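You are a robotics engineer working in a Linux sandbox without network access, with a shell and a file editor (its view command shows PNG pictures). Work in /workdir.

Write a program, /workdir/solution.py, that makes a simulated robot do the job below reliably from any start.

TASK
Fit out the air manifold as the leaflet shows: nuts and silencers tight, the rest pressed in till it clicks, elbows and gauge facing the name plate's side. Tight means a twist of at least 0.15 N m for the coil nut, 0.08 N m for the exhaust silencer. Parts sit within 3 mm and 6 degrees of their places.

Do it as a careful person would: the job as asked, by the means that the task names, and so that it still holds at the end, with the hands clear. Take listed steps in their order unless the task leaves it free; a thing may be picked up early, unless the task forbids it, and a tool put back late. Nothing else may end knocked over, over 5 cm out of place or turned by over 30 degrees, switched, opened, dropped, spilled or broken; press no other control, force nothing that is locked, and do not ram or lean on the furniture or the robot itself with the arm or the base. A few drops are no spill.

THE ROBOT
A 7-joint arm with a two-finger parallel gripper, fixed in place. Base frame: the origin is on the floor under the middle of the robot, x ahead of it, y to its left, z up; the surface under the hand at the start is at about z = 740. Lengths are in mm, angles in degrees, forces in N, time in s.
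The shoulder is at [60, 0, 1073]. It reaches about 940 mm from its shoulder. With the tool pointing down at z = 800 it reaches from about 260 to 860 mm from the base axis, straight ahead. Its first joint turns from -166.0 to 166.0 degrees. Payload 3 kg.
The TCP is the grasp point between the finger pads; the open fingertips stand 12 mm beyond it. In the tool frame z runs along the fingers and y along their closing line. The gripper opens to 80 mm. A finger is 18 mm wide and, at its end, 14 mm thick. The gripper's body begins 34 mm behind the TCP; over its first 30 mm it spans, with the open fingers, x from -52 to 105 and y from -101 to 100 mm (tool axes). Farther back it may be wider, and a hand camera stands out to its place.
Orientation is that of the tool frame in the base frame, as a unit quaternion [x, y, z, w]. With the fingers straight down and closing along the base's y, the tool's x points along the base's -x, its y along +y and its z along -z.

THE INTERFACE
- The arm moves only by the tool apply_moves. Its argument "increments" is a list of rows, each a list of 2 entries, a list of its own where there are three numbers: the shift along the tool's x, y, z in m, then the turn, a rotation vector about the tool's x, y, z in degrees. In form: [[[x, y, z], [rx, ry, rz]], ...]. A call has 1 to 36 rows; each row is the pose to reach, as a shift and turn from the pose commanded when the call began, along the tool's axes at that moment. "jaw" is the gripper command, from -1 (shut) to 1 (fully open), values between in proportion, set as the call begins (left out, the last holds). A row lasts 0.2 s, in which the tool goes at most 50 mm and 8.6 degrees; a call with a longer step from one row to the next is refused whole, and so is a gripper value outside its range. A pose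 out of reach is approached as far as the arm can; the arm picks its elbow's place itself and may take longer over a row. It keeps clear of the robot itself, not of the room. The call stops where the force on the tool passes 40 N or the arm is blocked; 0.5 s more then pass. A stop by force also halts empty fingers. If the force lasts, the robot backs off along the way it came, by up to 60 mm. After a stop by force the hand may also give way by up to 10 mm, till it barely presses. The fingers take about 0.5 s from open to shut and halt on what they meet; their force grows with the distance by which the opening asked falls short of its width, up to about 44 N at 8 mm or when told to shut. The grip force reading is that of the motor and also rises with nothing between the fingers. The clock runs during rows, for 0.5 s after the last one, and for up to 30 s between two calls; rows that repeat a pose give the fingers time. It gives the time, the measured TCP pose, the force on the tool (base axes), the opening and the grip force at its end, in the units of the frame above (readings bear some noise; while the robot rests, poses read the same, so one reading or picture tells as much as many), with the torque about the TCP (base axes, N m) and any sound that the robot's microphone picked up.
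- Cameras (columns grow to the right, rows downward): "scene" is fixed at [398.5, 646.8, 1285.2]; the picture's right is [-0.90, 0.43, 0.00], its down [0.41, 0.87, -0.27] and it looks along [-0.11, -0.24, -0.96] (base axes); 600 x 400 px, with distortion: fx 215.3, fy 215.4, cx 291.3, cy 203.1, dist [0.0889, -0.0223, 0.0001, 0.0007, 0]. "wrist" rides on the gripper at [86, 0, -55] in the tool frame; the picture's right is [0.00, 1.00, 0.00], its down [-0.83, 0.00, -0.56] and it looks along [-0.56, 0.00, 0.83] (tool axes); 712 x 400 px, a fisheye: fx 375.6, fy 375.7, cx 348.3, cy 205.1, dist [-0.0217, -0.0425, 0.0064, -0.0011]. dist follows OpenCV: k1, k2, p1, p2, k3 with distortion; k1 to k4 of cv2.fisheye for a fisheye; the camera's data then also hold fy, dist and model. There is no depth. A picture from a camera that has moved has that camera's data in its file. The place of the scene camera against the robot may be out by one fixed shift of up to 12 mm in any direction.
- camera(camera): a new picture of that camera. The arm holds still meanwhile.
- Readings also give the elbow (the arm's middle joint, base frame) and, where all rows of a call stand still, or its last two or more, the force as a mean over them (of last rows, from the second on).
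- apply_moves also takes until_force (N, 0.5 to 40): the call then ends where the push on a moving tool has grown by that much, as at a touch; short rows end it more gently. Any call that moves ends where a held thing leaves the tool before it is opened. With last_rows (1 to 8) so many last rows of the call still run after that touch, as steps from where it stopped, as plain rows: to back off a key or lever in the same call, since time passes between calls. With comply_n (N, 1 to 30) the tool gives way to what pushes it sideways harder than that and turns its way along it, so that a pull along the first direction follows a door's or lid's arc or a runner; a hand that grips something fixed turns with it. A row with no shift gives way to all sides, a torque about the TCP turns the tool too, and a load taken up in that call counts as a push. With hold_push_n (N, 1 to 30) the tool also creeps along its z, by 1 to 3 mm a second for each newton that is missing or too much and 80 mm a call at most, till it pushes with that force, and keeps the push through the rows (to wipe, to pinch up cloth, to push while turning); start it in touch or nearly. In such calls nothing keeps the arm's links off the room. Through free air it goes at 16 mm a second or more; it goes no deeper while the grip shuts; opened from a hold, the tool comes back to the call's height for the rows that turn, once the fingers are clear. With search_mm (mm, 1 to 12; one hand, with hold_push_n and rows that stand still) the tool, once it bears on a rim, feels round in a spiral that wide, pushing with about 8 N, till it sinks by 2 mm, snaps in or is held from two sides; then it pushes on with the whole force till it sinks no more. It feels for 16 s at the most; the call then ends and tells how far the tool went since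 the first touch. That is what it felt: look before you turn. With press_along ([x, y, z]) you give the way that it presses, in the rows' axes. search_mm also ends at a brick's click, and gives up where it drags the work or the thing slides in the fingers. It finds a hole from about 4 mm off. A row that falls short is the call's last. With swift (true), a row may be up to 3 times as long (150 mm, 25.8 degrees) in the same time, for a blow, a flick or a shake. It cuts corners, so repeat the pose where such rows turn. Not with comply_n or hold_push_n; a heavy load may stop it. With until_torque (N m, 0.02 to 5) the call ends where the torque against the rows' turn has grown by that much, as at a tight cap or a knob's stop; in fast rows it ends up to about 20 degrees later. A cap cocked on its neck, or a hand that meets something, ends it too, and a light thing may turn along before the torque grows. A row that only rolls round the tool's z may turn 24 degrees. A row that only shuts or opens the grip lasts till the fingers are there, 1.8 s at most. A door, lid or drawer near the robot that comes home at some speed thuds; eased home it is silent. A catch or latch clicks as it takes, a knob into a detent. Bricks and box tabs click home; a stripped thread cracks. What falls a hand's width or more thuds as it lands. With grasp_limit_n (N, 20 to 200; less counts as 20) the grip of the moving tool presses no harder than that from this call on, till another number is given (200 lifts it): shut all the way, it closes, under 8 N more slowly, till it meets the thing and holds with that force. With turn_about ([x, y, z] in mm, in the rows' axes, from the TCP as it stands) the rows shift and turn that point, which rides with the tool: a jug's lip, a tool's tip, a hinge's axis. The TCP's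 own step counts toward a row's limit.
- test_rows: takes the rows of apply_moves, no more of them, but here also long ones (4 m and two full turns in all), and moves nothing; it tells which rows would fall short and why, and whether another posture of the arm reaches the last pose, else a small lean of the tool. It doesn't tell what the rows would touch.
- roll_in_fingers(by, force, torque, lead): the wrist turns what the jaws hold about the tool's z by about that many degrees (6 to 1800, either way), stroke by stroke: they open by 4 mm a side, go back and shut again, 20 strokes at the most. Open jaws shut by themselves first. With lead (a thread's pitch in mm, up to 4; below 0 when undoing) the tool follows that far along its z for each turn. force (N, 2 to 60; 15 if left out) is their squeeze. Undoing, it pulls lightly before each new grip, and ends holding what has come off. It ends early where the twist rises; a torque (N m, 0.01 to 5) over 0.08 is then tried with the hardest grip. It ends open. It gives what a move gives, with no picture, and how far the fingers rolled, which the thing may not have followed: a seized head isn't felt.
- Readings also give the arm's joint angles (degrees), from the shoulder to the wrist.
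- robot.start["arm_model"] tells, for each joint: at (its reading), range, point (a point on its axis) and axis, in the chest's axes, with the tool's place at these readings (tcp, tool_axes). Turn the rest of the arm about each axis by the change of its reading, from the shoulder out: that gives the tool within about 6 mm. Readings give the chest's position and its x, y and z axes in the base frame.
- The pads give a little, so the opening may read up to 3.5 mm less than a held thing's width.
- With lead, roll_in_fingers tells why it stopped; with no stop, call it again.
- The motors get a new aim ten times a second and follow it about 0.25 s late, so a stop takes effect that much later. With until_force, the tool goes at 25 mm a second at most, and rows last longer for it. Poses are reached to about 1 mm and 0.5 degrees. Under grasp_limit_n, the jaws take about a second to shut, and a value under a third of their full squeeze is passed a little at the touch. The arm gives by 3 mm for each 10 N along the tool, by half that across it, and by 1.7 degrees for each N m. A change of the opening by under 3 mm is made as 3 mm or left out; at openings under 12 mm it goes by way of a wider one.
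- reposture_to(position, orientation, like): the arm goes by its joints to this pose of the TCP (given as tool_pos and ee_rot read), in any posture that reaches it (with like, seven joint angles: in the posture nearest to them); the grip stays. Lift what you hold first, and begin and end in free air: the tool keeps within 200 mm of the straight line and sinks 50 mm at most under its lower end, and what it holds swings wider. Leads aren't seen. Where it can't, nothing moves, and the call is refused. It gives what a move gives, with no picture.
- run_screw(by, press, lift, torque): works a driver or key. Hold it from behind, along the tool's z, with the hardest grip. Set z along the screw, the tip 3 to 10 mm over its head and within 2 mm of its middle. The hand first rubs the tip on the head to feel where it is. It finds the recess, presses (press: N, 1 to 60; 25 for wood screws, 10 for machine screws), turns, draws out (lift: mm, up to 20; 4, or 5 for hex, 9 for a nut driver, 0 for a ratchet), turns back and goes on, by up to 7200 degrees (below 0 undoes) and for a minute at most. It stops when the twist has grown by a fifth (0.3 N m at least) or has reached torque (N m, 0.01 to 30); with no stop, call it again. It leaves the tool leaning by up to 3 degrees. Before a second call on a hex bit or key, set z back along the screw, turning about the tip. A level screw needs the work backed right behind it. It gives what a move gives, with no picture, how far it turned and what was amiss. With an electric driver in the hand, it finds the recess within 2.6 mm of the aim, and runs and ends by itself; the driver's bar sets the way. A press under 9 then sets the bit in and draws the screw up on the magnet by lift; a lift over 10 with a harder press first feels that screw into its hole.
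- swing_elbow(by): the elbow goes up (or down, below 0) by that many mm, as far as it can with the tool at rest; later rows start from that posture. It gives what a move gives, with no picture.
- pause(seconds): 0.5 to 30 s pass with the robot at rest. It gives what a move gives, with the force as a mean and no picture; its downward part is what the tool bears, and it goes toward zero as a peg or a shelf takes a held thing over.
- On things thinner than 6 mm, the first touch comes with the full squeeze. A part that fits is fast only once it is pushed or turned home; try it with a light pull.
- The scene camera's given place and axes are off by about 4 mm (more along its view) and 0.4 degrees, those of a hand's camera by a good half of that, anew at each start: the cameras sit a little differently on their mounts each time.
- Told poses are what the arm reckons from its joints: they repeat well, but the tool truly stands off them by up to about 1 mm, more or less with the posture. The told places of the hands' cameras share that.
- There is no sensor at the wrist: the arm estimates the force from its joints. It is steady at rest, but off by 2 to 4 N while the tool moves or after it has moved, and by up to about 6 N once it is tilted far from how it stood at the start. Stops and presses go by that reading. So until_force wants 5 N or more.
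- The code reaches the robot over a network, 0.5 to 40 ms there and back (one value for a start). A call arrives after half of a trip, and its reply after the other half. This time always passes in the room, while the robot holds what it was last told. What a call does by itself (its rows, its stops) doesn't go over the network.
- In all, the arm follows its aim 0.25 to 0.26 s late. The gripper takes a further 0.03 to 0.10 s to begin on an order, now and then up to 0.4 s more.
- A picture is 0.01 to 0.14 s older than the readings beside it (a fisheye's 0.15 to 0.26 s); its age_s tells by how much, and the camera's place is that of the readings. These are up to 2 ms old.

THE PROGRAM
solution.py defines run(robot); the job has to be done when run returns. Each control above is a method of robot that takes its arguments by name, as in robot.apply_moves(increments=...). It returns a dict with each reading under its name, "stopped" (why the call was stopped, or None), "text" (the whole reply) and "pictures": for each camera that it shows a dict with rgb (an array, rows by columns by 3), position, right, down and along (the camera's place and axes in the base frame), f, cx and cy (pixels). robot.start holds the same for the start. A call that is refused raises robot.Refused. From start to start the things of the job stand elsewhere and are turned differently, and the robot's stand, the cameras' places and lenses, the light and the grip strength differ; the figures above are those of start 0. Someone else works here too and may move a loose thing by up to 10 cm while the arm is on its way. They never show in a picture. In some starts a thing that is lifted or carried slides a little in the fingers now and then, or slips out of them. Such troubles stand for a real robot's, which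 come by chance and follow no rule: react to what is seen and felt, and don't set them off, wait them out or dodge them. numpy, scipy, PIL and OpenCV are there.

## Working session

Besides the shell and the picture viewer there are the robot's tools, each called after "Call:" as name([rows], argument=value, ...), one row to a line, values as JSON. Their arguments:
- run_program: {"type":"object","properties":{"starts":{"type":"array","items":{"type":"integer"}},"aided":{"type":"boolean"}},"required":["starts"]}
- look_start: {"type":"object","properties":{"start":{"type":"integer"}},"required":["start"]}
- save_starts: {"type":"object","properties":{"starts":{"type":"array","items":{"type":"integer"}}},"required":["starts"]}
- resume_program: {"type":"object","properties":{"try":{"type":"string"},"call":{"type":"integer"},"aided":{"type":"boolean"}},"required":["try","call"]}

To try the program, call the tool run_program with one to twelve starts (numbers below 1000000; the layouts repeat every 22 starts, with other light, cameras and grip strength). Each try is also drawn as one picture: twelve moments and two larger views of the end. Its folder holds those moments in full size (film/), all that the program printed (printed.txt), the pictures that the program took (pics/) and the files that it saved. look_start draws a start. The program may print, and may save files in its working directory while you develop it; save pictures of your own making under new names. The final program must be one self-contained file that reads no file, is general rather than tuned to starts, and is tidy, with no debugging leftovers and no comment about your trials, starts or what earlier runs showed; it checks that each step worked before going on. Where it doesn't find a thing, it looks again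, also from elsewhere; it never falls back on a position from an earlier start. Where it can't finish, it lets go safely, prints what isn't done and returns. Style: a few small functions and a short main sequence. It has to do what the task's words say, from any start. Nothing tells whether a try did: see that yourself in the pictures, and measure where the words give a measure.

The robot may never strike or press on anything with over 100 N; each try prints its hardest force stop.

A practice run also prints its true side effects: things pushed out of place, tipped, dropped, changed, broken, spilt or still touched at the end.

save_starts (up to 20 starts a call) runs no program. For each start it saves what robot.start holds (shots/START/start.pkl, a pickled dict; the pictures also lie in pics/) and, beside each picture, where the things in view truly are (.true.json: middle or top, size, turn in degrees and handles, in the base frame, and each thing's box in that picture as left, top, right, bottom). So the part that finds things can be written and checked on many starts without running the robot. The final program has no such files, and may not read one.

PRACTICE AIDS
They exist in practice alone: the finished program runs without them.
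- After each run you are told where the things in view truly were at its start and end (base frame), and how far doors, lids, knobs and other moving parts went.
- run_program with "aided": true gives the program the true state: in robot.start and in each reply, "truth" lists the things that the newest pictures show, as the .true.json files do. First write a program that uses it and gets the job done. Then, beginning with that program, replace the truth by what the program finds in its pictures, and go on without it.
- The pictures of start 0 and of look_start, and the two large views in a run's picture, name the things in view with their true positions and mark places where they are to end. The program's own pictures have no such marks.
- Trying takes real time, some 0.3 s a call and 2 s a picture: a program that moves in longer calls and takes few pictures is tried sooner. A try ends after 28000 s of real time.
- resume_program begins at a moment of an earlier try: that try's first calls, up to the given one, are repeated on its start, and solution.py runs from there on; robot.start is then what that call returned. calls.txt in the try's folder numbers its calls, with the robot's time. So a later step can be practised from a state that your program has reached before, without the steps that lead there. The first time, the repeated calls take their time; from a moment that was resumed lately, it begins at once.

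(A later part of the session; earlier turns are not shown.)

```bash
cd /workdir/dev && cat src/c_view.py src/d_parts.py
```

```text
# ---------------------------------------------------------------- pictures

MOUNT = pose((86.66, -0.2, -55.4), np.array([[0, 1, 0], [-0.82688, 0, -0.56238], [-0.56238, 0, 0.82688]]).T)
FINGER = [Solid("hidden", [(x, y, z) for x in (-10, 10) for y, z in
                         ((-0.4, 12.6), (15, 12.6), (-0.4, -6.6), (10, -34), (27, -34), (27, -21))], step=50)]

# Mean and spread of warmth, greenness and log brightness against the table's, and how greenness follows warmth.
COLOURS = {
    "table": ((0.00, 0.000, -0.10), (0.028, 0.011, 0.33), 0.06),
    "white": ((-0.16, -0.030, 0.22), (0.035, 0.012, 0.22), 0.12),
    "grey": ((-0.23, -0.043, -0.28), (0.045, 0.015, 0.22), 0.11),
    "black": ((-0.20, -0.050, -1.40), (0.090, 0.030, 0.33), 0.18),
    "wood": ((0.56, 0.057, -0.45), (0.090, 0.014, 0.28), 0.26),
    "bronze": ((0.70, 0.040, -0.58), (0.090, 0.015, 0.25), 0.20),
    "brass": ((0.75, 0.193, -0.65), (0.170, 0.022, 0.38), 0.31),
    "red": ((1.13, -0.600, -0.60), (0.280, 0.060, 0.35), -0.42),
    "blue": ((-1.20, -0.010, -0.55), (0.250, 0.055, 0.35), -0.05),
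}
NAMES = list(COLOURS) + ["hidden", "room"]


def shades(rgb):
    log = np.log(rgb.astype(np.float32) + 6)
    return np.stack([log[..., 0] - log[..., 2], log[..., 1] - (log[..., 0] + log[..., 2]) / 2,
                     np.log(rgb.mean(-1, dtype=np.float32) + 6)], -1)


def table_shade(rgb, tint, widths=(0.04, 0.04)):
    """The most common shade near a tint."""
    seen = shades(rgb).reshape(-1, 3)
    for width in widths:
        weight = np.exp(-0.5 * (((seen[:, :2] - tint) * (1, 2.5) / width) ** 2).sum(1)) * (seen[:, 2] > 3.8) + 1e-9
        shade = weight @ seen / weight.sum()
        tint = shade[:2]
    return shade


def sample(image, pixels):
    return cv2.remap(image, pixels.astype(np.float32), None, cv2.INTER_LINEAR, borderMode=cv2.BORDER_REPLICATE)


def trace(origin, things, rays):
    """How far each ray runs among these things, and the colour that it meets."""
    flat = rays.reshape(-1, 3)
    depth, colour = np.full(len(flat), np.inf), np.full(len(flat), NAMES.index("room"))
    for thing in things:
        eye = carry(inv(thing.pose), origin)
        for solid in thing.solids:
            towards = solid.centre - eye
            least = towards @ towards - solid.radius ** 2
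            near = np.flatnonzero(flat @ (thing.pose[:3, :3] @ towards) > (np.sqrt(least) if least > 0 else -np.inf))
            if len(near):
                hit = solid.depth(eye, flat[near] @ thing.pose[:3, :3])
                nearer = hit < depth[near]
                depth[near[nearer]], colour[near[nearer]] = hit[nearer], NAMES.index(solid.colour)
    return depth.reshape(rays.shape[:-1]), colour.reshape(rays.shape[:-1])


class View:
    """One picture of the hand's camera; `fix` is how the camera truly sits on its mount."""

    def __init__(self, picture, gap, fix, tint):
        axes = np.array([picture["right"], picture["down"], picture["along"]], float).T
        self.told = pose(picture["position"], Rotation.from_matrix(axes).as_matrix())
        self.tool = self.told @ inv(MOUNT)
        self.camera = self.told @ fix
        self.focal = np.array([picture["f"], picture["fy"]])
        self.centre = np.array([picture["cx"], picture["cy"]])
        self.dist = np.r_[picture["dist"][::-1], 1.0]
        self.rgb = cv2.GaussianBlur(picture["rgb"], (0, 0), 0.6)
        self.size = np.array(self.rgb.shape[1::-1])
        self.shade = table_shade(self.rgb[::4, ::4], tint)
        self.fingers = [Thing("finger", FINGER, self.tool @ turn(Z, side) @ shift(y=gap / 2)) for side in (0, 180)]

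    @property
    def eye(self):
        return self.camera[:3, 3]

    def project(self, points):
        q = (points - self.eye) @ self.camera[:3, :3]
        r = np.maximum(np.hypot(q[..., 0], q[..., 1]), 1e-9)
        theta = np.minimum(np.arctan2(r, q[..., 2]), 1.4)
        return self.centre + self.focal * q[..., :2] * (theta * np.polyval(self.dist, theta ** 2) / r)[..., None]

    def rays(self, pixels):
        xy = (np.asarray(pixels, float) - self.centre) / self.focal
        theta = r = norm(xy, axis=-1, keepdims=True)
        for _ in range(8):
            theta = np.minimum(r / np.polyval(self.dist, theta ** 2), 1.4)
        return np.concatenate([unit(xy) * np.sin(theta), np.cos(theta)], -1) @ self.camera[:3, :3].T

    def pixels(self, step=1):
        return np.stack(np.meshgrid(*(np.arange(0, n, step) for n in self.size)), -1)

    def shows(self, pixels):
        return ((pixels > 2) & (pixels < self.size - 3)).all(-1) & (norm(pixels - self.centre, axis=-1) < 0.46 * self.size[0])

    def likeness(self, pixels):
        """How much each of these pixels is like each colour, from 0 to 1."""
        rgb = sample(self.rgb, pixels)
        seen = shades(rgb) - self.shade.astype(np.float32)
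        alike = np.zeros((len(NAMES),) + pixels.shape[:-1], np.float32)
        for k, (mean, spread, slope) in enumerate(COLOURS.values()):
            off = seen - np.float32(mean)
            off[..., 1] -= slope * off[..., 0]
            alike[k] = np.exp(-((off / np.float32(spread)) ** 2).sum(-1) / 10)
        glare = (rgb[..., 0] > 235) & (seen[..., 2] > 0.3)
        for name in ("brass", "white"):
            alike[NAMES.index(name)] = np.maximum(alike[NAMES.index(name)], 0.7 * glare)
        return alike

    def trace(self, things, rays):
        return trace(self.eye, things + self.fingers, rays)


# ---------------------------------------------------------------- finding by colour

class Patch:
    """A straightened square of a picture about a point, with what each colour would explain better than `others`."""

    def __init__(self, view, centre, half, others):
        self.eye, self.half, self.range = view.eye, half, norm(centre - view.eye)
        ahead = unit(centre - view.eye)
        right = unit(np.cross(view.camera[:3, 1], ahead))
        self.axes = np.array([right, np.cross(ahead, right), ahead])
        steps = np.arange(-half, half + 1.0)
        self.rays = unit(np.stack(np.broadcast_arrays(steps, steps[:, None], self.range), -1) @ self.axes)
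        pixels = view.project(view.eye + self.rays)
        self.depth, colour = view.trace(others, self.rays)
        alike = view.likeness(pixels)
        alike[NAMES.index("room")] = 0.6
        self.open = view.shows(pixels) & (colour != NAMES.index("hidden")) & (self.depth > self.range - 20)
        self.gain = (alike - np.take_along_axis(alike, colour[None], 0)) * self.open

    def flat(self, points):
        q = (points - self.eye) @ self.axes.T
        return q[:, :2] * self.range / q[:, 2:] + self.half

    def match(self, thing, reach, normal=Z):
        """Shifts a thing by up to `reach` across `normal` to where it fits best; gives the score and the thing there."""
        size = 2 * (self.half - reach) + 1
        labels = np.full((size, size), 255, np.uint8)
        for solid in sorted(thing.solids, key=lambda s: -norm(carry(thing.pose, s.centre) - self.eye)):
            hull = cv2.convexHull(np.int32((self.flat(carry(thing.pose, solid.corners)) - reach) * 16))
            cv2.fillConvexPoly(labels, hull, NAMES.index(solid.colour), shift=4)
        scores = sum(cv2.matchTemplate(self.gain[k], np.float32(labels == k), cv2.TM_CCORR)
                     for k in {NAMES.index(solid.colour) for solid in thing.solids})
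        _, score, _, (u, v) = cv2.minMaxLoc(scores)
        centre = thing.centre()
        ray = np.r_[self.flat(centre[None])[0] + (u, v) - reach - self.half, self.range] @ self.axes
        moved = self.eye + ray * ((centre - self.eye) @ normal) / (ray @ normal)
        return score, thing.at(pose(moved - centre) @ thing.pose)


def presence(view, thing, others):
    """How much better the picture is explained with the thing than without it, and what share of the thing shows."""
    if not view.shows(view.project(thing.centre())):
        return 0.0, 0.0
    patch = Patch(view, thing.centre(), 38, others)
    depth, colour = trace(view.eye, [thing], patch.rays)
    covered = colour < len(COLOURS)
    shown = patch.open & covered & (depth < patch.depth)
    gain = np.take_along_axis(patch.gain, colour[None], 0)[0]
    return gain[shown].sum() / max(shown.sum(), 1), shown.sum() / max(covered.sum(), shown.sum() + 15)


def find_slab(views, thing, size, height, others, table=None):
    """Lays the pictures out flat at a height, and gives the pose of the best rectangle of the thing's colour."""
    cell, half = (4, 190) if table else (8, 180)
    steps = cell * np.arange(-half, half + 1.0)
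    frame = pose(np.r_[(table.pose if table else shift(400))[:2, 3], height])
    grid = carry(frame, np.stack(np.broadcast_arrays(steps, steps[:, None], 0), -1))
    total, weight = np.zeros(grid.shape[:2]), np.zeros(grid.shape[:2])
    for view in views:
        pixels, offset = view.project(grid), grid - view.eye
        seen = view.shows(pixels)
        seen[seen] = view.trace(others, unit(offset[seen]))[0] > norm(offset[seen], axis=1)
        total += seen * (np.minimum(4 * view.likeness(pixels)[NAMES.index(thing.solids[0].colour)], 2) - 1)
        weight += seen
    votes = total / np.maximum(weight, 1)
    if table:
        votes[(abs(carry(inv(table.pose), grid)[..., :2]) > table.solids[0].corners[:, :2].max(0)).any(-1)] = -1
    inner = np.round(np.divide(size, cell)).astype(int)
    best = -np.inf, None
    for yaw in range(180):
        turned = cv2.warpAffine(votes, cv2.getRotationMatrix2D((half, half), yaw, 1), votes.shape)
        sums = [cv2.boxFilter(turned, -1, tuple((inner // 2 * 2 + 1 + rim).tolist()), normalize=False) for rim in (0, 6)]
        _, score, _, (u, v) = cv2.minMaxLoc(2 * sums[0] - sums[1])
        if score > best[0]:
            best = score, frame @ turn(Z, yaw) @ shift(steps[u], steps[v])
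    return best[1]


def find_leaflet(views, table):
    """The pose of the leaflet, from where its foot and its sides hide the table."""
    rim = np.array([(x, 0, 0, 0, -1, 0) for x in range(-200, 201, 40)]
                   + [(210 * side, y, 0, side, 0, 0) for side in (-1, 1) for y in range(20, 120, 20)])
    places = np.array([(x, y, 0) for x in range(-400, 401, 8) for y in range(0, 300, 6)])
    bare = [(view.likeness(view.pixels(2))[NAMES.index("table")] - 0.3) * np.isinf(view.trace([], view.rays(view.pixels(2)))[0])
            for view in views]
    best = -np.inf, None
    for yaw in range(-12, 13, 3):
        score = np.zeros(len(places))
        for side in (-1, 1):
            border = carry(turn(Z, yaw) @ LEAFLET_SLOPE, rim[:, :3] + 7 * side * rim[:, 3:])
            points = carry(table.pose, places[:, None] + border)
            for view, image in zip(views, bare):
                pixels = view.project(points)
                score += side * (sample(image, pixels / 2) * view.shows(pixels)).sum(1)
        if score.max() > best[0]:
            best = score.max(), table.pose @ pose(places[score.argmax()]) @ turn(Z, yaw)
    return best[1]


# ---------------------------------------------------------------- fitting by edges

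def outline(view, thing, others):
    """Points and tangents of the edges of a thing that show in a picture."""
    point, tangent, n1, n2 = np.vstack([s.edges for s in thing.solids]).transpose(1, 0, 2)
    towards = carry(inv(thing.pose), view.eye) - point
    front1, front2 = (towards * n1).sum(1) > 0, (towards * n2).sum(1) > 0
    sharp = (front1 != front2) | (front1 & ((n1 * n2).sum(1) < 0.55))
    point, tangent = carry(thing.pose, point[sharp]), tangent[sharp] @ thing.pose[:3, :3].T
    depth, _ = view.trace(others + [thing], unit(point - view.eye))
    shown = (depth > norm(point - view.eye, axis=1) - 1.5) & view.shows(view.project(point))
    return point[shown], tangent[shown]


def find_edges(view, points, tangents, reach):
    """Looks across each expected edge: its pixel, its normal, how far off it is seen, and how clearly."""
    pixels = view.project(points)
    normals = unit(view.project(points + 0.2 * tangents) - pixels) @ np.array([[0, 1], [-1, 0]])
    steps = np.arange(-reach - 1, reach + 1.01, 0.5)
    profile = sample(view.rgb.astype(np.float32), pixels[:, None] + steps[:, None] * normals[:, None])
    change = (profile[:, 2:] - profile[:, :-2]) / np.sqrt(profile.mean((1, 2), keepdims=True) + 10)
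    grey = change.mean(2, keepdims=True)
    strength = np.sqrt(grey[..., 0] ** 2 + 4 * ((change - grey) ** 2).sum(2))
    peak = (strength[:, 1:-1] >= strength[:, 2:]) & (strength[:, 1:-1] > strength[:, :-2])
    merit = peak * np.sqrt(strength[:, 1:-1]) * np.exp(-0.5 * (steps[2:-2] / reach) ** 2)
    k, rows = merit.argmax(1) + 1, np.arange(len(points))
    before, best, after = strength[rows, k - 1], strength[rows, k], strength[rows, k + 1]
    offsets = steps[k + 1] + np.clip(0.25 * (after - before) / (2 * best - before - after + 1e-6), -0.5, 0.5)
    return pixels, normals, offsets, np.clip(best - 0.3, 0, 1) * (merit.max(1) > 0)


def fit(views, thing, others, spread, reaches=(5, 3, 2, 2), axes=np.eye(3), fix=None):
    """Moves a thing till its edges lie on those seen; gives its pose and how well they then agree.

    `spread` is how far off its place and turn may be, along `axes`. With `fix`, the camera's seat is fitted too."""
    scale = np.r_[spread, () if fix is None else (3, 3, 3, 0.3, 0.3, 0.3)]

    def arrange(x):
        twist = x * scale
        for view in views if fix is not None else ():
            view.camera = view.told @ nudged(fix, twist[6:])
        return nudged(thing.pose, np.r_[axes @ twist[:3], axes @ twist[3:6]])

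    x, agreement = np.zeros(len(scale)), 0.0
    for reach in reaches:
        T = arrange(x)
        outlines = [(view, *outline(view, thing.at(T), others)) for view in views]
        seen = [(view, points, *find_edges(view, points, tangents, reach))
                for view, points, tangents in outlines if len(points)]
        if not seen:
            break
        columns = []
        for step in np.eye(len(x)) * 0.01:
            move = arrange(x + step) @ inv(T)
            columns.append(np.concatenate([((view.project(carry(move, points)) - pixels) * normals).sum(1) / 0.01
                                           for view, points, pixels, normals, *_ in seen]))
        J, dx = np.array(columns).T, np.zeros(len(x))
        offsets, clarity = (np.concatenate([s[k] for s in seen]) for k in (4, 5))
        for _ in range(5):
            weight = clarity / (1 + ((offsets - J @ dx) / (reach / 3)) ** 2) ** 2
            dx = np.linalg.solve(J.T @ (J * weight[:, None]) + np.eye(len(x)), J.T @ (weight * offsets) - x)
        x, agreement = x + dx, weight.mean()
    return arrange(x), agreement
# ---------------------------------------------------------------- finding the parts

def resting(kind, rest, yaw, place):
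    """A part that rests in the given way with its middle over a place."""
    part = Thing(kind, SHAPES[kind], turn(Z, yaw) @ rest)
    return part.at(pose(place - np.r_[part.centre()[:2], part.corners()[:, 2].min()]) @ part.pose)


def blobs(view, others):
    """Patches of the parts' colours that nothing known explains: area, colour, and the place on the floor beneath."""
    pixels = view.pixels(2)
    rays, alike = view.rays(pixels), view.likeness(pixels)
    depth, colour = view.trace([thing for thing in others if thing.name in SCENERY], rays)
    bare = np.isinf(view.trace([thing for thing in others if thing.name in SHAPES], rays)[0])
    depth, rim = np.minimum(depth, 2000), np.ones((5, 5))
    usable = cv2.erode(np.uint8(view.shows(pixels) & bare & (colour < len(COLOURS)) & (depth < 520)), rim) > 0
    expected = np.max([alike[k] * cv2.dilate(np.uint8(colour == k), rim) for k in range(len(COLOURS))], 0)
    for name in ("black", "white", "grey", "brass", "bronze", "red"):
        _, labels = cv2.connectedComponents(np.uint8(usable & (alike[NAMES.index(name)] - expected > 0.3)))
        areas = np.bincount(labels.ravel(), (depth.ravel() * 2 / view.focal[0]) ** 2)
        for k in np.flatnonzero(areas[1:] > 90) + 1:
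            blob = labels == k
            floor, ray = view.eye[2] + np.median(depth[blob] * rays[blob, 2]), rays[blob].mean(0)
            if ray[2] < -0.35:
                yield areas[k], name, np.r_[(view.eye + ray * (floor + 12 - view.eye[2]) / ray[2])[:2], floor]


def make_out(view, colour, place, others):
    """The part with this colour in it, and its way of resting near a place, that explain the picture best."""
    patch = Patch(view, place + 12 * Z, 50, others)
    guesses = []
    for kind in (kind for kind, solids in SHAPES.items() if any(solid.colour == colour for solid in solids)):
        for weight, rests in zip((1.0, 0.9), RESTS[kind]):
            for rest in rests:
                scores = np.array([patch.match(resting(kind, rest, yaw, place), 16)[0] for yaw in range(0, 360, 30)])
                peaks = np.flatnonzero((scores >= np.roll(scores, 1)) & (scores >= np.roll(scores, -1)))
                guesses += [(scores[k] * weight, weight, kind, rest, 30 * k) for k in peaks[np.argsort(-scores[peaks])][:2]]
    finals = []
    for _, weight, kind, rest, yaw in sorted(guesses, key=first, reverse=True)[:4]:
        score, part = max((patch.match(resting(kind, rest, yaw + by, place), 16) for by in range(-18, 19, 6)), key=first)
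        part.pose, agreement = fit([view], part, others, (2, 2, 0.01, 0.01, 0.01, 6))
        finals.append((score * weight * (0.3 + agreement), part))
    return max(finals, key=first)[1]


def blur_of(view, part, share):
    return max(norm(part.centre() - view.eye), 200) / max(share, 0.01) ** 2


def find_parts(view, others):
    """The parts that a picture shows beside the things already known."""
    parts = []
    for _, colour, place in sorted(blobs(view, others), key=first, reverse=True):
        if np.isfinite(view.trace(parts, unit(place + 12 * Z - view.eye))[0]):
            continue
        part = make_out(view, colour, place, others + parts)
        gain, share = presence(view, part, others + parts)
        if gain > 0.35 and share > 0.6:
            parts.append(replace(part, blur=blur_of(view, part, share)))
    return parts
```

```bash
cd /workdir/dev && cat src/e_arm.py src/f_room.py
```

```text
# ---------------------------------------------------------------- the arm

SHOULDER = np.array([60.0, 0.0, 1073.0])
UPPER, FORE = np.array([82.5, 0.0, 316.0]), np.array([-82.5, 0.0, 384.0])
WRIST_OFFSET, TOOL_LENGTH = 88.0, 207.0
LIMITS = np.array([[-164, 164], [-99, 99], [-164, 164], [22, 174], [-164, 164], [-33, 179], [-209, 119]], float)


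def links(q):
    """The poses of the forearm's end and of the tool at the joint angles q."""
    elbow = pose(SHOULDER) @ turn(Z, q[0]) @ turn(Y, q[1]) @ turn(Z, q[2]) @ pose(UPPER) @ turn(Y, q[3])
    wrist = elbow @ pose(FORE) @ turn(Z, q[4])
    return wrist, wrist @ turn(Y, q[5]) @ shift(-WRIST_OFFSET) @ turn(Z, q[6]) @ shift(z=TOOL_LENGTH)


def spun(vectors, axis, angles):
    """Each row of vectors turned about the y (1) or z (2) axis by its own angle in radians."""
    i, j = (axis + 1) % 3, (axis + 2) % 3
    out, c, s = np.array(vectors), np.cos(angles), np.sin(angles)
    out[..., i], out[..., j] = c * vectors[..., i] - s * vectors[..., j], s * vectors[..., i] + c * vectors[..., j]
    return out


def postures(tool):
    """All sets of joint angles that put the tool there, one for each degree of the last joint."""
    q7 = np.radians(np.arange(*LIMITS[6]))
    axes = spun(np.repeat(tool[:3, None, :3], len(q7), 1), 2, q7)
    reach = tool[:3, 3] - TOOL_LENGTH * tool[:3, 2] - SHOULDER + WRIST_OFFSET * axes[..., 0].T
    bend = ((reach ** 2).sum(1) - UPPER @ UPPER - FORE @ FORE) / (2 * norm(UPPER) * norm(FORE))
    q4 = np.radians(angle_between(UPPER, FORE)) + np.arccos(np.clip(bend, -1, 1))
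    in_forearm = spun(np.tile(UPPER, (len(q7), 1)), 1, -q4) + FORE
    in_wrist = np.einsum("ni,inj->nj", reach, axes)
    sine = -in_wrist[:, 1] / in_forearm[:, 0]
    ok = np.tile(np.flatnonzero((abs(bend) < 1) & (abs(sine) < 1)), 2)
    q4, q7, q5 = q4[ok], q7[ok], np.arcsin(sine[ok])
    q5[len(ok) // 2:] = np.pi - q5[len(ok) // 2:]
    q6 = np.arctan2(in_forearm[ok, 0] * np.cos(q5), in_forearm[ok, 2]) - np.arctan2(in_wrist[ok, 0], in_wrist[ok, 2])
    R = spun(spun(spun(axes[:, ok], 1, q6), 2, q5), 1, q4)
    q = np.degrees([np.arctan2(R[1, :, 2], R[0, :, 2]), np.arccos(np.clip(R[2, :, 2], -1, 1)),
                    np.arctan2(R[2, :, 1], -R[2, :, 0]), q4, q5, q6, q7]).T
    q = np.vstack([q, q * (1, -1, 1, 1, 1, 1, 1) + (180, 0, 180, 0, 0, 0, 0)])
    q[:, :6] = wrapped(q[:, :6])
    return q[joint_room(q).min(1) > 3]


def joint_room(q):
    return np.minimum(q - LIMITS[:, 0], LIMITS[:, 1] - q)


def strain(q):
    """How awkward a posture is: near a joint's end, or with the elbow swung aside."""
    return 3 * np.exp(-joint_room(q) / 10).sum(-1) + (q[..., 2] / 40) ** 2 + (q[..., 4] / 120) ** 2


def posture(tool, near=None):
    """The easiest posture for a tool pose, or the one nearest to `near`; None if it is out of reach."""
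    q = postures(tool)
    q = q[abs(q[:, 2]) < 75]
    if not len(q):
        return None
    return q[np.argmin(strain(q) + (0 if near is None else (((q - near) / 15) ** 2).sum(1)))]


def hand_pose(place, azimuth, lean=0.0):
    """Fingers down with the camera looking towards `azimuth`; a positive lean lowers the camera."""
    return pose(place) @ turn(Z, azimuth) @ turn(Y, 180 - lean)



class Trouble(Exception):
    """A step that did not work out."""


class Arm:
    """The robot's controls, in terms of poses. `tool` is the measured pose, `aim` the commanded one."""

    def __init__(self, robot):
        self.robot, self.heard = robot, ""
        self.note(robot.start)

    def note(self, reply, aim=None):
        self.tool = pose(reply["tool_pos"], Rotation.from_quat(reply["ee_rot"]).as_matrix())
        self.aim = self.tool if aim is None or reply.get("stopped") else aim
        self.joints, self.gap = np.array(reply["joint angles"]), reply["finger_gap"]
        self.heard += "".join(line for line in reply.get("text", "").splitlines() if line.startswith("heard"))
        return reply

    def move(self, goal, step=30.0, still=0, **options):
        """Goes straight to a pose; tells whether nothing stopped it."""
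        twist = twist_between(self.aim, goal)
        count = min(int(max(norm(twist[:3]) / step, norm(twist[3:]) / 7)) + 1, 36 - still)
        stations = [nudged(self.aim, twist * (k + 1) / count) for k in range(count)] + [goal] * still
        rows = [twist_between(np.eye(4), inv(self.aim) @ T) for T in stations]
        reply = self.robot.apply_moves(increments=[[(r[:3] / 1000).tolist(), r[3:].tolist()] for r in rows], **options)
        return not self.note(reply, None if "hold_push_n" in options else goal)["stopped"]

    def swing(self, joints):
        """Goes to a posture by the joints, in stages that stay close to the even way there."""
        count = int(abs((joints - self.joints) / (60, 60, 60, 60, 80, 80, 170)).max()) + 1
        for q in np.linspace(self.joints, joints, count + 1)[1:]:
            T = links(q)[1]
            reply = self.robot.reposture_to(position=T[:3, 3].tolist(), like=q.tolist(),
                                            orientation=Rotation.from_matrix(T[:3, :3]).as_quat().tolist())
            if self.note(reply, T)["stopped"]:
                raise Trouble("the arm was stopped on its way")

    def grip(self, opening):
        self.move(self.aim, jaw=min(opening, 80) / 40 - 1)

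    def push(self, force, **options):
        """Presses straight down."""
        self.move(self.aim, still=7, hold_push_n=force, press_along=(-self.aim[2, :3]).tolist(), **options)

    def picture(self):
        self.note(self.robot.pause(seconds=0.5), self.aim)
        return self.robot.camera(camera="wrist")["pictures"]["wrist"]


# ---------------------------------------------------------------- keeping clear

def spaced(a, b, step):
    return np.linspace(a, b, int(np.abs(np.subtract(b, a)).max() / step) + 2)


def shell(step, *levels):
    """Points (x, y, z, radius) over a piece of the hand; each level is a rectangle (z, x0, x1, y0, y1)."""
    return np.array([(x, y, z, 0) for a, b in zip(levels, levels[1:]) for z, x0, x1, y0, y1 in spaced(a, b, step)
                     for x in spaced(x0, x1, step) for y in spaced(y0, y1, step)
                     if z == levels[0][0] or x in (x0, x1) or y in (y0, y1)])


FINGER_POINTS = shell(5, (12, -9, 9, 0, 14.5), (-6, -9, 9, 0, 16.5), (-21, -10, 10, 5, 26), (-34, -10, 10, 10, 26))
HAND_POINTS = np.vstack([shell(8, (-34, -17, 17, -102, 102), (-55, -25, 25, -102, 102), (-110, -25, 25, -102, 102)),
                         shell(8, (-47, -52, -25, -17, 17), (-85, -52, -25, -17, 17)),
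                         shell(8, (-52, 75, 110, -16, 16), (-85, 25, 110, -16, 16)),
                         [(0, 0, z, 47) for z in range(-150, -291, -35)], [(0, -60, -150, 35)]])
ARM_POINTS = np.array([(0, 0, 0, 55), (0, -80, 0, 55)] + [(0, -80, z, 45) for z in (-60, -120, -180)]
                      + [(0, 0, z, 60) for z in (-240, -300, -384)], float)
FACES = np.array([turn(Z, a)[:3, 0] for a in range(0, 360, 30)] + [Z, LEAFLET_SLOPE[:3, 2]])
SURROUNDINGS = [box("room", (-1500, 1500), (360, 1500), (-100, 1500), step=999),
                box("room", (-1500, -610), (-350, 360), (-100, 60), step=999),
                box("room", (610, 1500), (-350, 360), (-100, 60), step=999)]


class Room:
    """Things as upright prisms, so that whatever is clear of them can go straight up."""

    def __init__(self, things):
        planes, self.costs = [], {}
        for thing in things:
            level = thing.pose[:3, np.argmin(abs(thing.pose[2, :3]).round(1))]
            faces = FACES @ turn(Z, heading(level))[:3, :3].T
            planes += [np.c_[faces, -(carry(thing.pose, solid.corners) @ faces.T).max(0)]
                       for solid in thing.solids if np.ptp(solid.corners, axis=0).min() > 1]
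        self.planes = np.array(planes)

    def distances(self, points):
        """For each prism that may be near, how far each of these points (x, y, z, radius) is from it."""
        low, high = (points[:, :3] - points[:, 3:]).min(0), (points[:, :3] + points[:, 3:]).max(0)
        normals, offsets = self.planes[..., :3], self.planes[..., 3]
        near = self.planes[(np.minimum(normals * low, normals * high).sum(2) + offsets).max(1) < 130]
        return (near[..., :3] @ points[:, :3].T + near[..., 3:]).max(1) - points[:, 3]

    def gaps(self, joints, opening, load=None):
        """How far the arm in a posture stays from the table and from each thing near it."""
        wrist, tool = links(joints)
        finger = FINGER_POINTS + (0, opening / 2, 0, 0)
        local = [HAND_POINTS, finger, finger * (1, -1, 1, 1)] + ([] if load is None else [np.pad(load, ((0, 0), (0, 1)))])
        points = np.vstack([np.c_[carry(T, p[:, :3]), p[:, 3]] for T, p in ((tool, np.vstack(local)), (wrist, ARM_POINTS))])
        height = points[:, 2] - points[:, 3] - TABLE_TOP
        return np.r_[height.min(), self.distances(points).min(1)]

    def cost(self, tool, opening):
        """How awkward and how cramped a tool pose is; infinite if it can't be had."""
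        key = (tool.round(2) + 0.0).tobytes(), opening
        if key not in self.costs:
            q = posture(tool)
            gaps = np.zeros(1) if q is None else self.gaps(q, opening)
            self.costs[key] = strain(q) + 6 * np.exp(-gaps / 3).sum() if gaps.min() > 1 else np.inf
        return self.costs[key]

    def is_open(self, joints, opening, load, margin=12):
        """Whether the arm may swing through a posture: well off all things, and above any part lying unseen."""
        gaps = self.gaps(joints, opening, load)
        return gaps.min() > margin and gaps[0] > 26 + margin

    def open_above(self, tool, level, near, opening, load):
        """The lowest open posture straight above a tool pose, from a level on."""
        for z in np.arange(max(level, tool[2, 3]), 1200, 10):
            q = posture(raised(tool, z - tool[2, 3]), near)
            if q is not None and self.is_open(q, opening, load, 15):
                return q
        raise Trouble("there is no room above the hand")

    def way(self, tool, joints, goal, opening, load):
        """Postures to swing through from above one tool pose to above another, as low as is safe."""
        for retract in (False, True):
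            for level in (0, 850, 890, 940):
                ends = [self.open_above(T, level, q, opening, load) for T, q in ((tool, joints), (goal, posture(goal)))]
                homes = [np.r_[heading(links(q)[1][:, 3] - np.r_[SHOULDER, 0]), 0, 0, 128, 0, 52, q[6]] for q in ends]
                way = [ends[0], *(homes if retract else ()), ends[1]]
                if all(self.is_open(q, opening, load) for a, b in zip(way, way[1:]) for q in spaced(a, b, 2)):
                    return way
        raise Trouble("there is no free way for the arm")
```

```bash
cd /workdir/dev && cat src/g_plan.py
```

```text
# ---------------------------------------------------------------- planning

# Where a part may be pinched: the middle of the pads, the closing line, the width there, and a cost.
PINCHES = {
    "silencer": [((0, 0, 23), Y, 15, 0)],
    "coil": [((0, 0, 22), X, 28, 0), ((0, 0, 26), Y, 30, 2)],
    "nut": [((0, 0, 11), Y, 22.6, 0)],
    "plug": [((0, 0, 18), X, 26, 0), ((0, 2.5, 15), Y, 31, 5), ((0, 0, 9), Z, 34, 5)],
    "elbow": [((0, -3, 17), X, 14, 0), ((0, -8, 16), Y, 30, 5)],
    "cap": [((0, 0, 12), Y, 14, 0), ((0, 0, 16), Y, 14, 2)],
    "gauge": [((0, 0, 36), Y, 20, 0), ((0, 0, 33), X, 40.5, 5)],
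}
# How far above the table a fingertip may end and still hold a lying part.
BITES = {"silencer": 6.5, "coil": 20, "nut": 9, "plug": 21, "elbow": 5.5, "cap": 5.5, "gauge": 15}
ROUND = ("silencer", "nut", "cap")
RACKS = {"silencer": ("rack", THREAD_HOLES), "plug": ("plug rack", PEG_HOLES), "elbow": ("rack", STEM_HOLES),
         "cap": ("rack", STEM_HOLES), "gauge": ("rack", STEM_HOLES)}
ROUTES = (("block",), ("rack", "block"), ("table", "block"), ("table", "rack", "block"))
ASIDE = ("aside",)
PLAY, RELEASE = 10, 5  # by how much the jaws are wider than a part as they come to it, and as they leave it


@dataclass
class Move:
    """One pick and place: the part goes from `source` to `goal`; `grasp` is the tool's pose in the part's frame."""
    cost: float
    part: Thing
    source: np.ndarray
    grasp: np.ndarray
    width: float
    goal: np.ndarray
    host: Thing


def alike(kind, T):
    """The poses of a part that can't be told from T."""
    return [T @ turn(Z, yaw) for yaw in range(0, 360, 10)] if kind in ROUND and abs(T[2, 2]) > 0.9 else [T]


def free_spots(room, table, near):
    """A few open places on the table within easy reach."""
    spots = carry(table.pose, [(x, y, 0) for x in range(-500, 501, 20) for y in range(-270, 271, 20)])
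    openness = np.minimum(room.distances(np.pad(spots, ((0, 0), (0, 1)))).min(0), 100)
    strays = np.maximum(abs(norm((spots - SHOULDER)[:, :2], axis=1) - 560) - 100, 0)
    chosen = []
    for k in np.argsort(0.08 * norm(spots - near, axis=1) + 0.4 * strays - openness):
        if len(chosen) < 4 and openness[k] > 42 and all(norm(spots[k] - other) > 70 for other in chosen):
            chosen.append(spots[k])
    return chosen


def lowest_tip(tool, y):
    return carry(tool, [(-9, y, 12), (9, y, 12)])[:, 2].min()


def square_grips(part, leans):
    """Tool poses that pinch a part as listed, each with its cost, the part's pose that it counts on, and the width."""
    floor = part.corners()[:, 2].min()
    for source, (centre, axis, width, cost) in product(alike(part.name, part.pose), PINCHES[part.name]):
        closing = source[:3, :3] @ axis
        for side, lean in product((90, -90), leans) if abs(closing[2]) < 0.2 else ():
            tool = hand_pose(carry(source, centre), heading(closing) + side, lean) @ shift(z=-3)
            yield raised(tool, max(0, floor + 2 - lowest_tip(tool, 0))), cost + (lean / 60) ** 2, source, width


def skewed_grips(part):
    """Like square_grips, but from any side and even tipped; the part turns in the jaws, so they only serve to move it."""
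    points = carry(part.pose, np.vstack([s.edges[:, 0] for s in part.solids]))
    middle, floor = points.mean(0), points[:, 2].min()
    for tip, lean, azimuth, bite in product((0, 6, -6, 12, -12, 20, -20), (0, -10, 10, -20, 20, -30, 30, -40, -50),
                                            range(0, 360, 10), (0.6, 1)):
        along, across, _ = ((points - middle) @ turn(Z, azimuth)[:3, :3]).T
        swath = across[abs(along) < 14]
        width, centre = np.ptp(swath) + abs(tip) / 4, carry(turn(Z, azimuth), (0, swath.min() + np.ptp(swath) / 2, 0))
        tool = hand_pose(middle + centre, azimuth, lean) @ turn(X, tip) @ shift(z=-3)
        upper = max(lowest_tip(tool, width / 2), lowest_tip(tool, -width / 2))
        if width + PLAY < 80:
            cost = width / 10 + abs(tip) / 3 + 2 * bite + (lean / 60) ** 2
            yield raised(tool, floor + bite * BITES[part.name] - upper), cost, part.pose, width


class Planner:
    """Finds how to get one part to its seat: straight, by standing it up in a rack, or by laying it elsewhere first."""

    def __init__(self, part, seat, room, scenery, whim):
        self.kind, self.room, self.whim = part.name, room, whim
        rack, holes = RACKS.get(self.kind, ("rack", ()))
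        spots = free_spots(room, scenery["table"], part.centre())
        rests = RESTS[self.kind][0] + (SIDES if self.kind == "coil" else [])
        self.hosts = {"block": scenery["block"], "rack": scenery[rack], "table": scenery["table"], "aside": scenery["table"]}
        self.goals = {
            "block": [(0, T) for T in alike(self.kind, seat)],
            "rack": [(0, scenery[rack].pose @ shift(*at) @ turn(Z, yaw)) for at in holes for yaw in range(0, 360, 15)],
            "table": [(drop / 2, raised(resting(self.kind, rest, yaw, spot).pose, drop))
                      for spot, rest, yaw, drop in product(spots, rests, range(0, 360, 30), (0, 12))],
            "aside": [(0, resting(self.kind, part.pose, yaw, spot).pose) for spot, yaw in product(spots, range(0, 360, 30))],
        }

    def grasps(self, part, stage):
        """The ways to grip a part for a stage: cost, the part's pose, the grasp, the width, and the goals it may serve."""
        upright = stage == "block" and self.kind != "coil"
        steepness = 0.995 if upright else 0.85 if stage == "block" else 0.33
        grips = skewed_grips(part) if stage == "aside" else square_grips(part, (0,) if upright else range(-60, 31, 5))
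        ups = np.reshape([goal[2, :3] for _, goal in self.goals[stage]], (-1, 3))
        for tool, cost, source, width in grips:
            grasp = inv(source) @ tool
            serves = ups @ grasp[:3, 2] < -steepness
            if serves.any() and np.isfinite(self.room.cost(tool, width + PLAY)):
                yield cost + self.room.cost(tool, width + PLAY), source, grasp, width, serves

    def moves(self, part, stage):
        """The best move to each goal of a stage, the cheapest first."""
        grasps, moves = {}, []
        for grasp in sorted(islice(self.grasps(part, stage), 400), key=first):
            grasps.setdefault((grasp[2].round(1) + 0.0).tobytes(), grasp)
        for k, (extra, goal) in enumerate(self.goals[stage]):
            options = (Move(cost + extra + self.room.cost(goal @ grasp, width + RELEASE) + self.whim(),
                            part, source, grasp, width, goal, self.hosts[stage])
                       for cost, source, grasp, width, serves in grasps.values() if serves[k])
            moves += sorted(islice((move for move in options if np.isfinite(move.cost)), 4), key=cost_of)[:1]
        return sorted(moves, key=cost_of)

    def first_move(self, part, route):
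        """The move that begins a route, if all of the route can be done."""
        return next((move for move in self.moves(part, route[0])[:60]
                     if len(route) == 1 or self.first_move(part.at(move.goal), route[1:])), None)
```

```bash
cd /workdir/dev && cat src/h_bench.py src/i_job.py
```

```text
# ---------------------------------------------------------------- knowing the bench

COUNTS = {"silencer": 2, "coil": 3, "nut": 3, "plug": 3, "elbow": 3, "cap": 3, "gauge": 1}
SLABS = {"block": ((268, 84), 34), "rack": ((220, 130), 20), "plug rack": ((190, 50), 16)}


def sweep(arm, offset):
    """Pictures of the whole table from high up, along two arcs."""
    pictures = []
    for radius, lean, azimuths in ((400, -20, range(110, -51, -32)), (560, 0, range(-45, 112, 26))):
        for azimuth in np.add(azimuths, offset):
            tool = hand_pose(carry(pose(SHOULDER) @ turn(Z, azimuth), (radius, 0, 30)), azimuth, lean)
            arm.swing(posture(tool @ pose(-MOUNT[:3, 3])))
            pictures.append(arm.picture())
    return pictures


def find_table(views):
    """The table, with its y pointing away from the robot, and the room that the leaflet takes on it."""
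    table, sheet = (Thing(name, SCENERY[name], np.eye(4)) for name in ("table", "leaflet"))
    table.pose = find_slab(views, table, (1200, 700), TABLE_TOP, [])
    table.pose = table.pose @ turn(Z, 180 * (table.pose[:2, 1] @ table.pose[:2, 3] < 0))
    table.pose, _ = fit(views, table, [], (20, 20, 0.01, 0.01, 0.01, 2), (12, 8, 5, 3))
    sheet.pose, agreement = fit(views, sheet.at(find_leaflet(views, table)), [], (10, 10, 0.01, 0.01, 0.01, 3), (8, 5, 3))
    if agreement < 0.1:
        raise Trouble("the leaflet was not found")
    return {"table": table, "leaflet": replace(sheet, solids=SCENERY["leaflet's room"])}


def find_fixture(views, name, scenery):
    """The block or a rack, roughly, by its colour."""
    slab, (size, height) = Thing(name, SCENERY[name], np.eye(4)), SLABS[name]
    others = [thing for thing in scenery.values() if thing.name not in (name, "table")]
    return slab.at(find_slab(views, slab, size, TABLE_TOP + height, others, scenery["table"]))


def fit_fixture(views, slab, others, fix=None):
    """The exact pose of the block or a rack, turned the right way round by its holes."""
    fits = [fit(views, slab.at(slab.pose @ turn(Z, yaw)), others, (5, 5, 0.01, 0.01, 0.01, 3), (16, 10, 5, 3, 2), fix=fix)
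            for yaw in (0, 180)]
    T, agreement = max(fits, key=itemgetter(1))
    if agreement < 0.3:
        raise Trouble(f"the {slab.name} was not found")
    return T


class Bench:
    """What is known of the things on the table, and the ways to look at them and to move among them."""

    def __init__(self, arm):
        self.arm, self.fix, self.tint = arm, np.eye(4), None
        self.scenery, self.fitted, self.loose = {}, [], []
        self.held = None  # its pose is in the tool's frame
        self.spots = self.doubt = None  # places on the table, and how badly each needs a look
        self.chance = np.random.default_rng(0)

    def things(self, but=None):
        return [thing for thing in [*self.scenery.values(), *self.fitted, *self.loose] if thing is not but]

    def room(self, but=None):
        return Room(self.things(but) + [Thing("room", SURROUNDINGS, self.scenery["table"].pose)])

    def travel(self, goal):
        """Lifts the hand clear, swings it over and lowers it to a pose."""
        arm, load = self.arm, self.held.corners() if self.held else None
        way = self.room().way(arm.aim, arm.joints, goal, arm.gap, load)
        self.go_straight(raised(arm.aim, links(way[0])[1][2, 3] - arm.aim[2, 3]))
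        for joints in way[1:]:
            arm.swing(joints)
        self.go_straight(goal)

    def go_straight(self, goal):
        if norm(twist_between(self.arm.aim, goal)) > 1 and not self.arm.move(goal, step=20):
            raise Trouble("the hand was stopped")

    def look(self):
        return View(self.arm.picture(), self.arm.gap, self.fix, self.tint)

    def look_down_at(self, place, distance=200, azimuth=None):
        """A picture of a place from above, if wished with the camera looking towards an azimuth."""
        room, options = self.room(), []
        for az, lean, far in product(range(0, 360, 20), (-34, -20, -5, 10), (0, 50, 100)):
            tool = hand_pose(place, az, lean) @ pose(-MOUNT[:3, 3] - (distance + far) * MOUNT[:3, 2])
            wish = 0 if azimuth is None else (wrapped(az - azimuth) / 30) ** 2
            q = posture(tool)
            if q is not None:
                options.append((strain(q) + wish + ((lean + 30) / 25) ** 2 + far / 25, tool, q))
        self.arm.grip(80) if self.arm.gap < 75 else None
        for _, tool, q in sorted(options, key=first):
            if room.is_open(q, 80, None, 20):
                self.travel(tool)
                return self.look()
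        raise Trouble("a place can't be looked at")

    def survey(self, offset=0):
        """Finds the scenery and the parts."""
        pictures = sweep(self.arm, offset)
        self.tint = table_shade(np.vstack([p["rgb"][::4, ::4] for p in pictures]), (0.14, 0.05),
                                (0.12, 0.1, 0.08, 0.06, 0.05, 0.04, 0.04, 0.04))[:2]
        views = [View(picture, self.arm.gap, self.fix, self.tint) for picture in pictures]
        self.scenery = find_table(views)
        for name in SLABS:
            self.scenery[name] = find_fixture(views, name, self.scenery)
        views = self.calibrate(views)
        views = [self.locate("rack"), self.locate("plug rack")] + views
        spots = carry(self.scenery["table"].pose, [(x, y, 10) for x in range(-560, 561, 35) for y in range(-315, 316, 35)])
        free = self.room().distances(np.pad(spots + 40 * Z, ((0, 0), (0, 1)))).min(0) > 0
        self.spots = spots[free & (norm(spots - SHOULDER, axis=1) < 1020)]
        self.doubt = np.ones(len(self.spots))
        for view in views:
            self.take_stock(view)
        self.search(COUNTS, 12)

    def calibrate(self, views):
        """Looks at the block from all sides, and fits both its pose and the camera's seat; gives all views so far."""
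        rough = self.scenery["block"].pose
        close = [self.look_down_at(carry(rough, (x, 0, 0)), 170, heading(rough[:, 0]) + yaw)
                 for x, yaw in ((-60, 0), (0, 90), (60, 180), (0, 270))]
        block = self.scenery["block"] = find_fixture(close, "block", self.scenery)
        block.pose = fit_fixture(close, block, self.things(block), self.fix)
        block.pose, _ = fit(close + views, block, self.things(block), (3, 3, 0.3, 0.02, 0.02, 1), (12, 6, 3, 2, 2), fix=self.fix)
        self.fix = inv(close[0].told) @ close[0].camera
        return close + views

    def locate(self, name):
        """Fits a rack's pose in a picture from above, which it gives."""
        view = self.look_down_at(self.scenery[name].pose[:3, 3], 230)
        rack = self.scenery[name] = find_fixture([view], name, self.scenery)
        rack.pose = fit_fixture([view], rack, self.things(rack))
        return view

    def suspect(self, place):
        """Notes that a part may lie unseen about a place."""
        self.doubt += 3 * np.exp(-(norm((self.spots - place)[:, :2], axis=1) / 130) ** 2)

    def take_stock(self, view):
        """Brings the loose parts up to date with a picture: drops those that are gone, adds new and clearer ones."""
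        unclear = []
        for part in list(self.loose):
            gain, share = presence(view, part, self.things(part))
            blur = blur_of(view, part, share)
            if blur < 450 and gain < (0.4 if part.blur else 0.2):
                self.loose.remove(part)
                self.suspect(part.centre())
            elif blur < 0.8 * part.blur:
                self.loose.remove(part)
                unclear.append(part)
        self.loose += find_parts(view, self.things())
        self.loose += [part for part in unclear if all(norm(part.centre() - p.centre()) > 20 for p in self.loose)]
        ranges = norm(self.spots - view.eye, axis=1)
        seen = view.shows(view.project(self.spots))
        seen &= view.trace(self.things(), (self.spots - view.eye) / ranges[:, None])[0] > ranges - 45
        self.doubt[seen] = np.minimum(self.doubt, (ranges / 550) ** 2)[seen]

    def search(self, counts, looks):
        """Looks where a look is most needed, till so many parts of each kind are known."""
        for _ in range(looks):
            if all(sum(part.name == kind for part in self.loose) >= count for kind, count in counts.items()):
                return
            nearness = np.exp(-(norm(self.spots[:, None] - self.spots, axis=2) / 70) ** 2)
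            k = np.argmax(nearness @ self.doubt ** 2)
            self.doubt = self.doubt * (1 - 0.8 * nearness[k]) + 0.02
            self.take_stock(self.look_down_at(self.spots[k], 230, self.chance.uniform(0, 360)))


# ---------------------------------------------------------------- the job

# How far above its seat a part meets the rim of its hole, and how far above it it may stand once it has gone in.
ENTRY = {"silencer": (5, 7), "coil": (41, 4), "nut": (9, 11), "plug": (8, 5), "elbow": (14, 6), "cap": (14, 6), "gauge": (14, 6)}
TWISTS = {"silencer": 0.12, "nut": 0.2}

# The leaflet's steps: each part and its seat on the block.
STEPS = ([("silencer", shift(*at)) for at in EXHAUSTS]
         + [("coil", shift(*at)) for at in STEMS]
         + [("nut", shift(*at, 32)) for at in STEMS]
         + [("plug", shift(x, y + 31, 14)) for x, y in STEMS]
         + [("elbow", shift(*at)) for at in PORTS[0:6:2]]
         + [("cap", shift(*at)) for at in PORTS[1:6:2]]
         + [("gauge", shift(*PORTS[6]))])


def is_doomed(bench, part):
    """Whether the hand will hardly get at a part any more by the time its turn comes."""
    block, last = bench.scenery["block"], max(k for k, (kind, _) in enumerate(STEPS) if kind == part.name)
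    if (abs(carry(inv(block.pose), part.centre())[:2]) > (220, 170)).any() or last <= len(bench.fitted):
        return False
    room = Room([*bench.scenery.values()] + [Thing(kind, SHAPES[kind], block.pose @ seat) for kind, seat in STEPS[:last]])
    grips = ((posture(tool), width) for tool, _, _, width in islice(skewed_grips(part), 650))
    return not any(q is not None and room.gaps(q, width + PLAY)[1:].min() > 8 for q, width in grips)


def best_move(bench, kind, seat, failures):
    """The first move of the shortest route for any part of a kind; but what is or will be in the way goes aside."""
    parts = [part for part in bench.loose if part.name == kind]
    doomed = [part for part in bench.loose if part.blur and failures < 2 and is_doomed(bench, part)]
    near = [other for other in bench.loose if any(0 < norm(other.centre() - part.centre()) < 130 for part in parts)]
    planners = {part: Planner(part, seat, bench.room(part), bench.scenery, lambda: failures * bench.chance.random())
                for part in parts + doomed + near}
    for candidates, route in [(doomed, ASIDE), *((parts, route) for route in ROUTES), (parts, ASIDE), (near, ASIDE)]:
        moves = list(filter(None, (planners[part].first_move(part, route) for part in candidates)))
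        if moves:
            return min(moves, key=lambda move: move.cost + min(move.part.blur, 600) / 30)
    return None


def next_move(bench, kind, seat, failures):
    """The best next move, planned on a close look at the part that it moves."""
    for _ in range(8):
        bench.search({kind: 1}, 20)
        parts = [part for part in bench.loose if part.name == kind]
        move = best_move(bench, kind, seat, failures)
        doubtful = move.part if move else max(parts, key=attrgetter("blur"), default=None)
        if not doubtful or doubtful.blur <= 260:
            break
        bench.take_stock(bench.look_down_at(doubtful.centre()))
        doubtful.blur = 260
    if not move:
        raise Trouble(f"no {kind} can be brought to its seat" if parts else f"no {kind} was found")
    return move


def take(bench, move):
    """Checks from just above that the part still lies there, and grips it."""
    arm, part = bench.arm, move.part
    arm.grip(move.width + 40)
    room, planned = bench.room(), move.source @ move.grasp
    bench.travel(links(room.open_above(raised(planned, 35), 0, posture(planned), arm.gap, None))[1])
    view = bench.look()
    bench.take_stock(view)
    if part not in bench.loose:
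        raise Trouble(f"the {part.name} is no longer where it was")
    spread = (2, 2, 0.01, 0.01, 0.01, 6) if part.blur else (1, 1, 1, 2, 2, 6)
    before, (part.pose, _) = part.pose, fit([view], part, bench.things(part), spread, (10, 5, 3, 2))
    source = part.pose @ inv(before) @ move.source
    tool = pose((source @ move.grasp)[:3, 3], planned[:3, :3])
    if part.name not in ROUND or abs(source[2, 2]) < 0.9:
        tool = nudged(tool, twist_between(move.source, source) * (0, 0, 0, 0, 0, 1))
    if np.isinf(bench.room(part).cost(tool, move.width + PLAY)):
        raise Trouble(f"there is no room to grip the {part.name}")
    arm.move(raised(tool, arm.aim[2, 3] - tool[2, 3]), jaw=(move.width + PLAY) / 40 - 1)
    if not arm.move(tool, step=5, until_force=7) and arm.tool[2, 3] > tool[2, 3] + 4:
        part.blur = np.inf
        raise Trouble(f"the hand met something on its way to the {part.name}")
    arm.grip(0)
    if arm.gap < 5 or move.host.name != "table" and not -4 < arm.gap - move.width < 2:
        part.blur = np.inf
        raise Trouble(f"the {part.name} was not gripped as meant")
    bench.loose.remove(part)
    bench.held = part.at(inv(nudged(tool, twist_between(tool, arm.tool) * (1, 1, 1, 0, 0, 0))) @ source)


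def sight(bench, move):
    """Sees from just above where the hole lies and how the part sits in the fingers; gives the part's goal."""
    view, host = bench.look(), move.host
    part = bench.held.at(view.tool @ bench.held.pose)
    part.pose, _ = fit([view], part, bench.things(), (1.5, 0.5, 0.7, 0.5, 2, 0.5), (8, 4, 2, 2), view.tool[:3, :3])
    bench.held.pose = inv(view.tool) @ part.pose
    seen, agreement = fit([view], host, bench.things(host) + [part], (1.5, 1.5, 0.7, 0.05, 0.05, 0.4), (8, 4, 2, 2))
    if agreement < 0.15:
        raise Trouble(f"the {host.name} is not where it was")
    return seen @ inv(host.pose) @ move.goal


def insert(bench, move):
    """Lowers the held part into its hole, feeling round for it if it bears on the rim; gives the part's goal."""
    arm, (rim, inside) = bench.arm, ENTRY[move.part.name]
    bench.travel(raised(move.goal @ inv(bench.held.pose), rim + 7))
    goal = sight(bench, move)
    tool = goal @ inv(bench.held.pose)
    arm.move(raised(tool, rim + 5), still=1)
    arm.heard = ""
    arm.move(raised(tool, -2 if move.host.name == "block" else 1), step=3, until_force=6)
    if arm.tool[2, 3] > tool[2, 3] + inside:
        arm.push(10, search_mm=5)
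    if arm.tool[2, 3] > tool[2, 3] + inside:
        raise Trouble(f"the {move.part.name} did not go into its hole")
    return goal


def press_home(arm):
    for force in (18, 26, 30, 30):
        if not any(sound in arm.heard for sound in ("snap", "click")):
            arm.push(force)
    return any(sound in arm.heard for sound in ("snap", "click"))


def screw_tight(arm, seat, twist):
    """Turns till the twist is reached, with the hand kept over the thread's middle."""
    for by in (200, 1000, 1000, 1000, 500):
        reply = arm.note(arm.robot.roll_in_fingers(by=by, lead=1.0, torque=twist))
        if "rose to the torque" in reply["text"]:
            return True
        arm.move(shift(*(seat - arm.aim)[:2, 3]) @ arm.aim)
    return False


def let_go(bench, width):
    """Opens the jaws a little and lifts the hand straight off."""
    arm, bench.held = bench.arm, None
    arm.grip(width + RELEASE) if arm.gap < width + 3 else None
    arm.move(raised(arm.aim, 45), step=10)


def seat_part(bench, move):
    """Puts the held part on the block, makes it fast, and checks in a picture that it sits there."""
    arm, kind = bench.arm, move.part.name
    goal = insert(bench, move)
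    fast = kind == "coil" or (screw_tight(arm, goal, TWISTS[kind]) if kind in TWISTS else press_home(arm))
    let_go(bench, move.width)
    arm.grip(60)
    view, part = bench.look(), replace(move.part, pose=goal, blur=0)
    part.pose, _ = fit([view], part, bench.things(), (0.5, 0.5, 3, 1, 1, 5), (10, 5, 3, 2))
    gain, _ = presence(view, part, bench.things())
    if not fast or gain < 0.2:
        bench.loose.append(part)
        raise Trouble(f"the {kind} is not fast in its seat")
    bench.fitted.append(part.at(move.goal))


def stand_in_rack(bench, move):
    goal = insert(bench, move)
    bench.loose.append(replace(move.part, pose=goal, blur=0))
    let_go(bench, move.width)


def lay_down(bench, tool):
    """Sets the held part on the table from a tool pose."""
    arm = bench.arm
    bench.travel(raised(tool, 15))
    arm.move(tool, step=3, until_force=6)
    part, width = bench.held.at(arm.tool @ bench.held.pose), arm.gap
    bench.loose.append(replace(part, blur=np.inf))
    let_go(bench, width)


def free_the_hand(bench):
    """After a mishap: lays a held part down where there is room, or notes where a lost one may lie."""
    arm = bench.arm
    if bench.held and arm.gap > 5:
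        room, part = bench.room(), bench.held.at(arm.tool @ bench.held.pose)
        tools = [resting(part.name, part.pose, yaw, spot + drop * Z).pose @ inv(bench.held.pose) for drop in (1, 8, 16, 30)
                 for spot in free_spots(room, bench.scenery["table"], part.centre()) for yaw in range(0, 360, 30)]
        lay_down(bench, min(tools, key=lambda T: room.cost(T, arm.gap + RELEASE) + T[2, 3] / 2))
    elif bench.held:
        bench.suspect(arm.tool[:3, 3])
    let_go(bench, arm.gap)


def fit_part(bench, kind, seat):
    """Brings a part of a kind to a seat, move by move, looking and planning anew after each move and each mishap."""
    failures = 0
    while failures < 8:
        try:
            move = next_move(bench, kind, bench.scenery["block"].pose @ seat, failures)
            take(bench, move)
            if move.host.name == "block":
                return seat_part(bench, move)
            if move.host.name == "table":
                lay_down(bench, move.goal @ inv(bench.held.pose))
            else:
                stand_in_rack(bench, move)
            failures += 0.3
        except Trouble as trouble:
            print(f"Trying again: {trouble}.")
            failures += 1
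            free_the_hand(bench)
    raise Trouble(f"the {kind} could not be fitted")


def run(robot):
    bench = Bench(Arm(robot))
    try:
        bench.survey()
        for kind, seat in STEPS:
            fit_part(bench, kind, seat)
        print("The manifold is fitted out.")
    except (Trouble, robot.Refused) as trouble:
        print(f"Stopped: {trouble}. Not fitted: {', '.join(kind for kind, _ in STEPS[len(bench.fitted):])}.")
    let_go(bench, bench.arm.gap)
```

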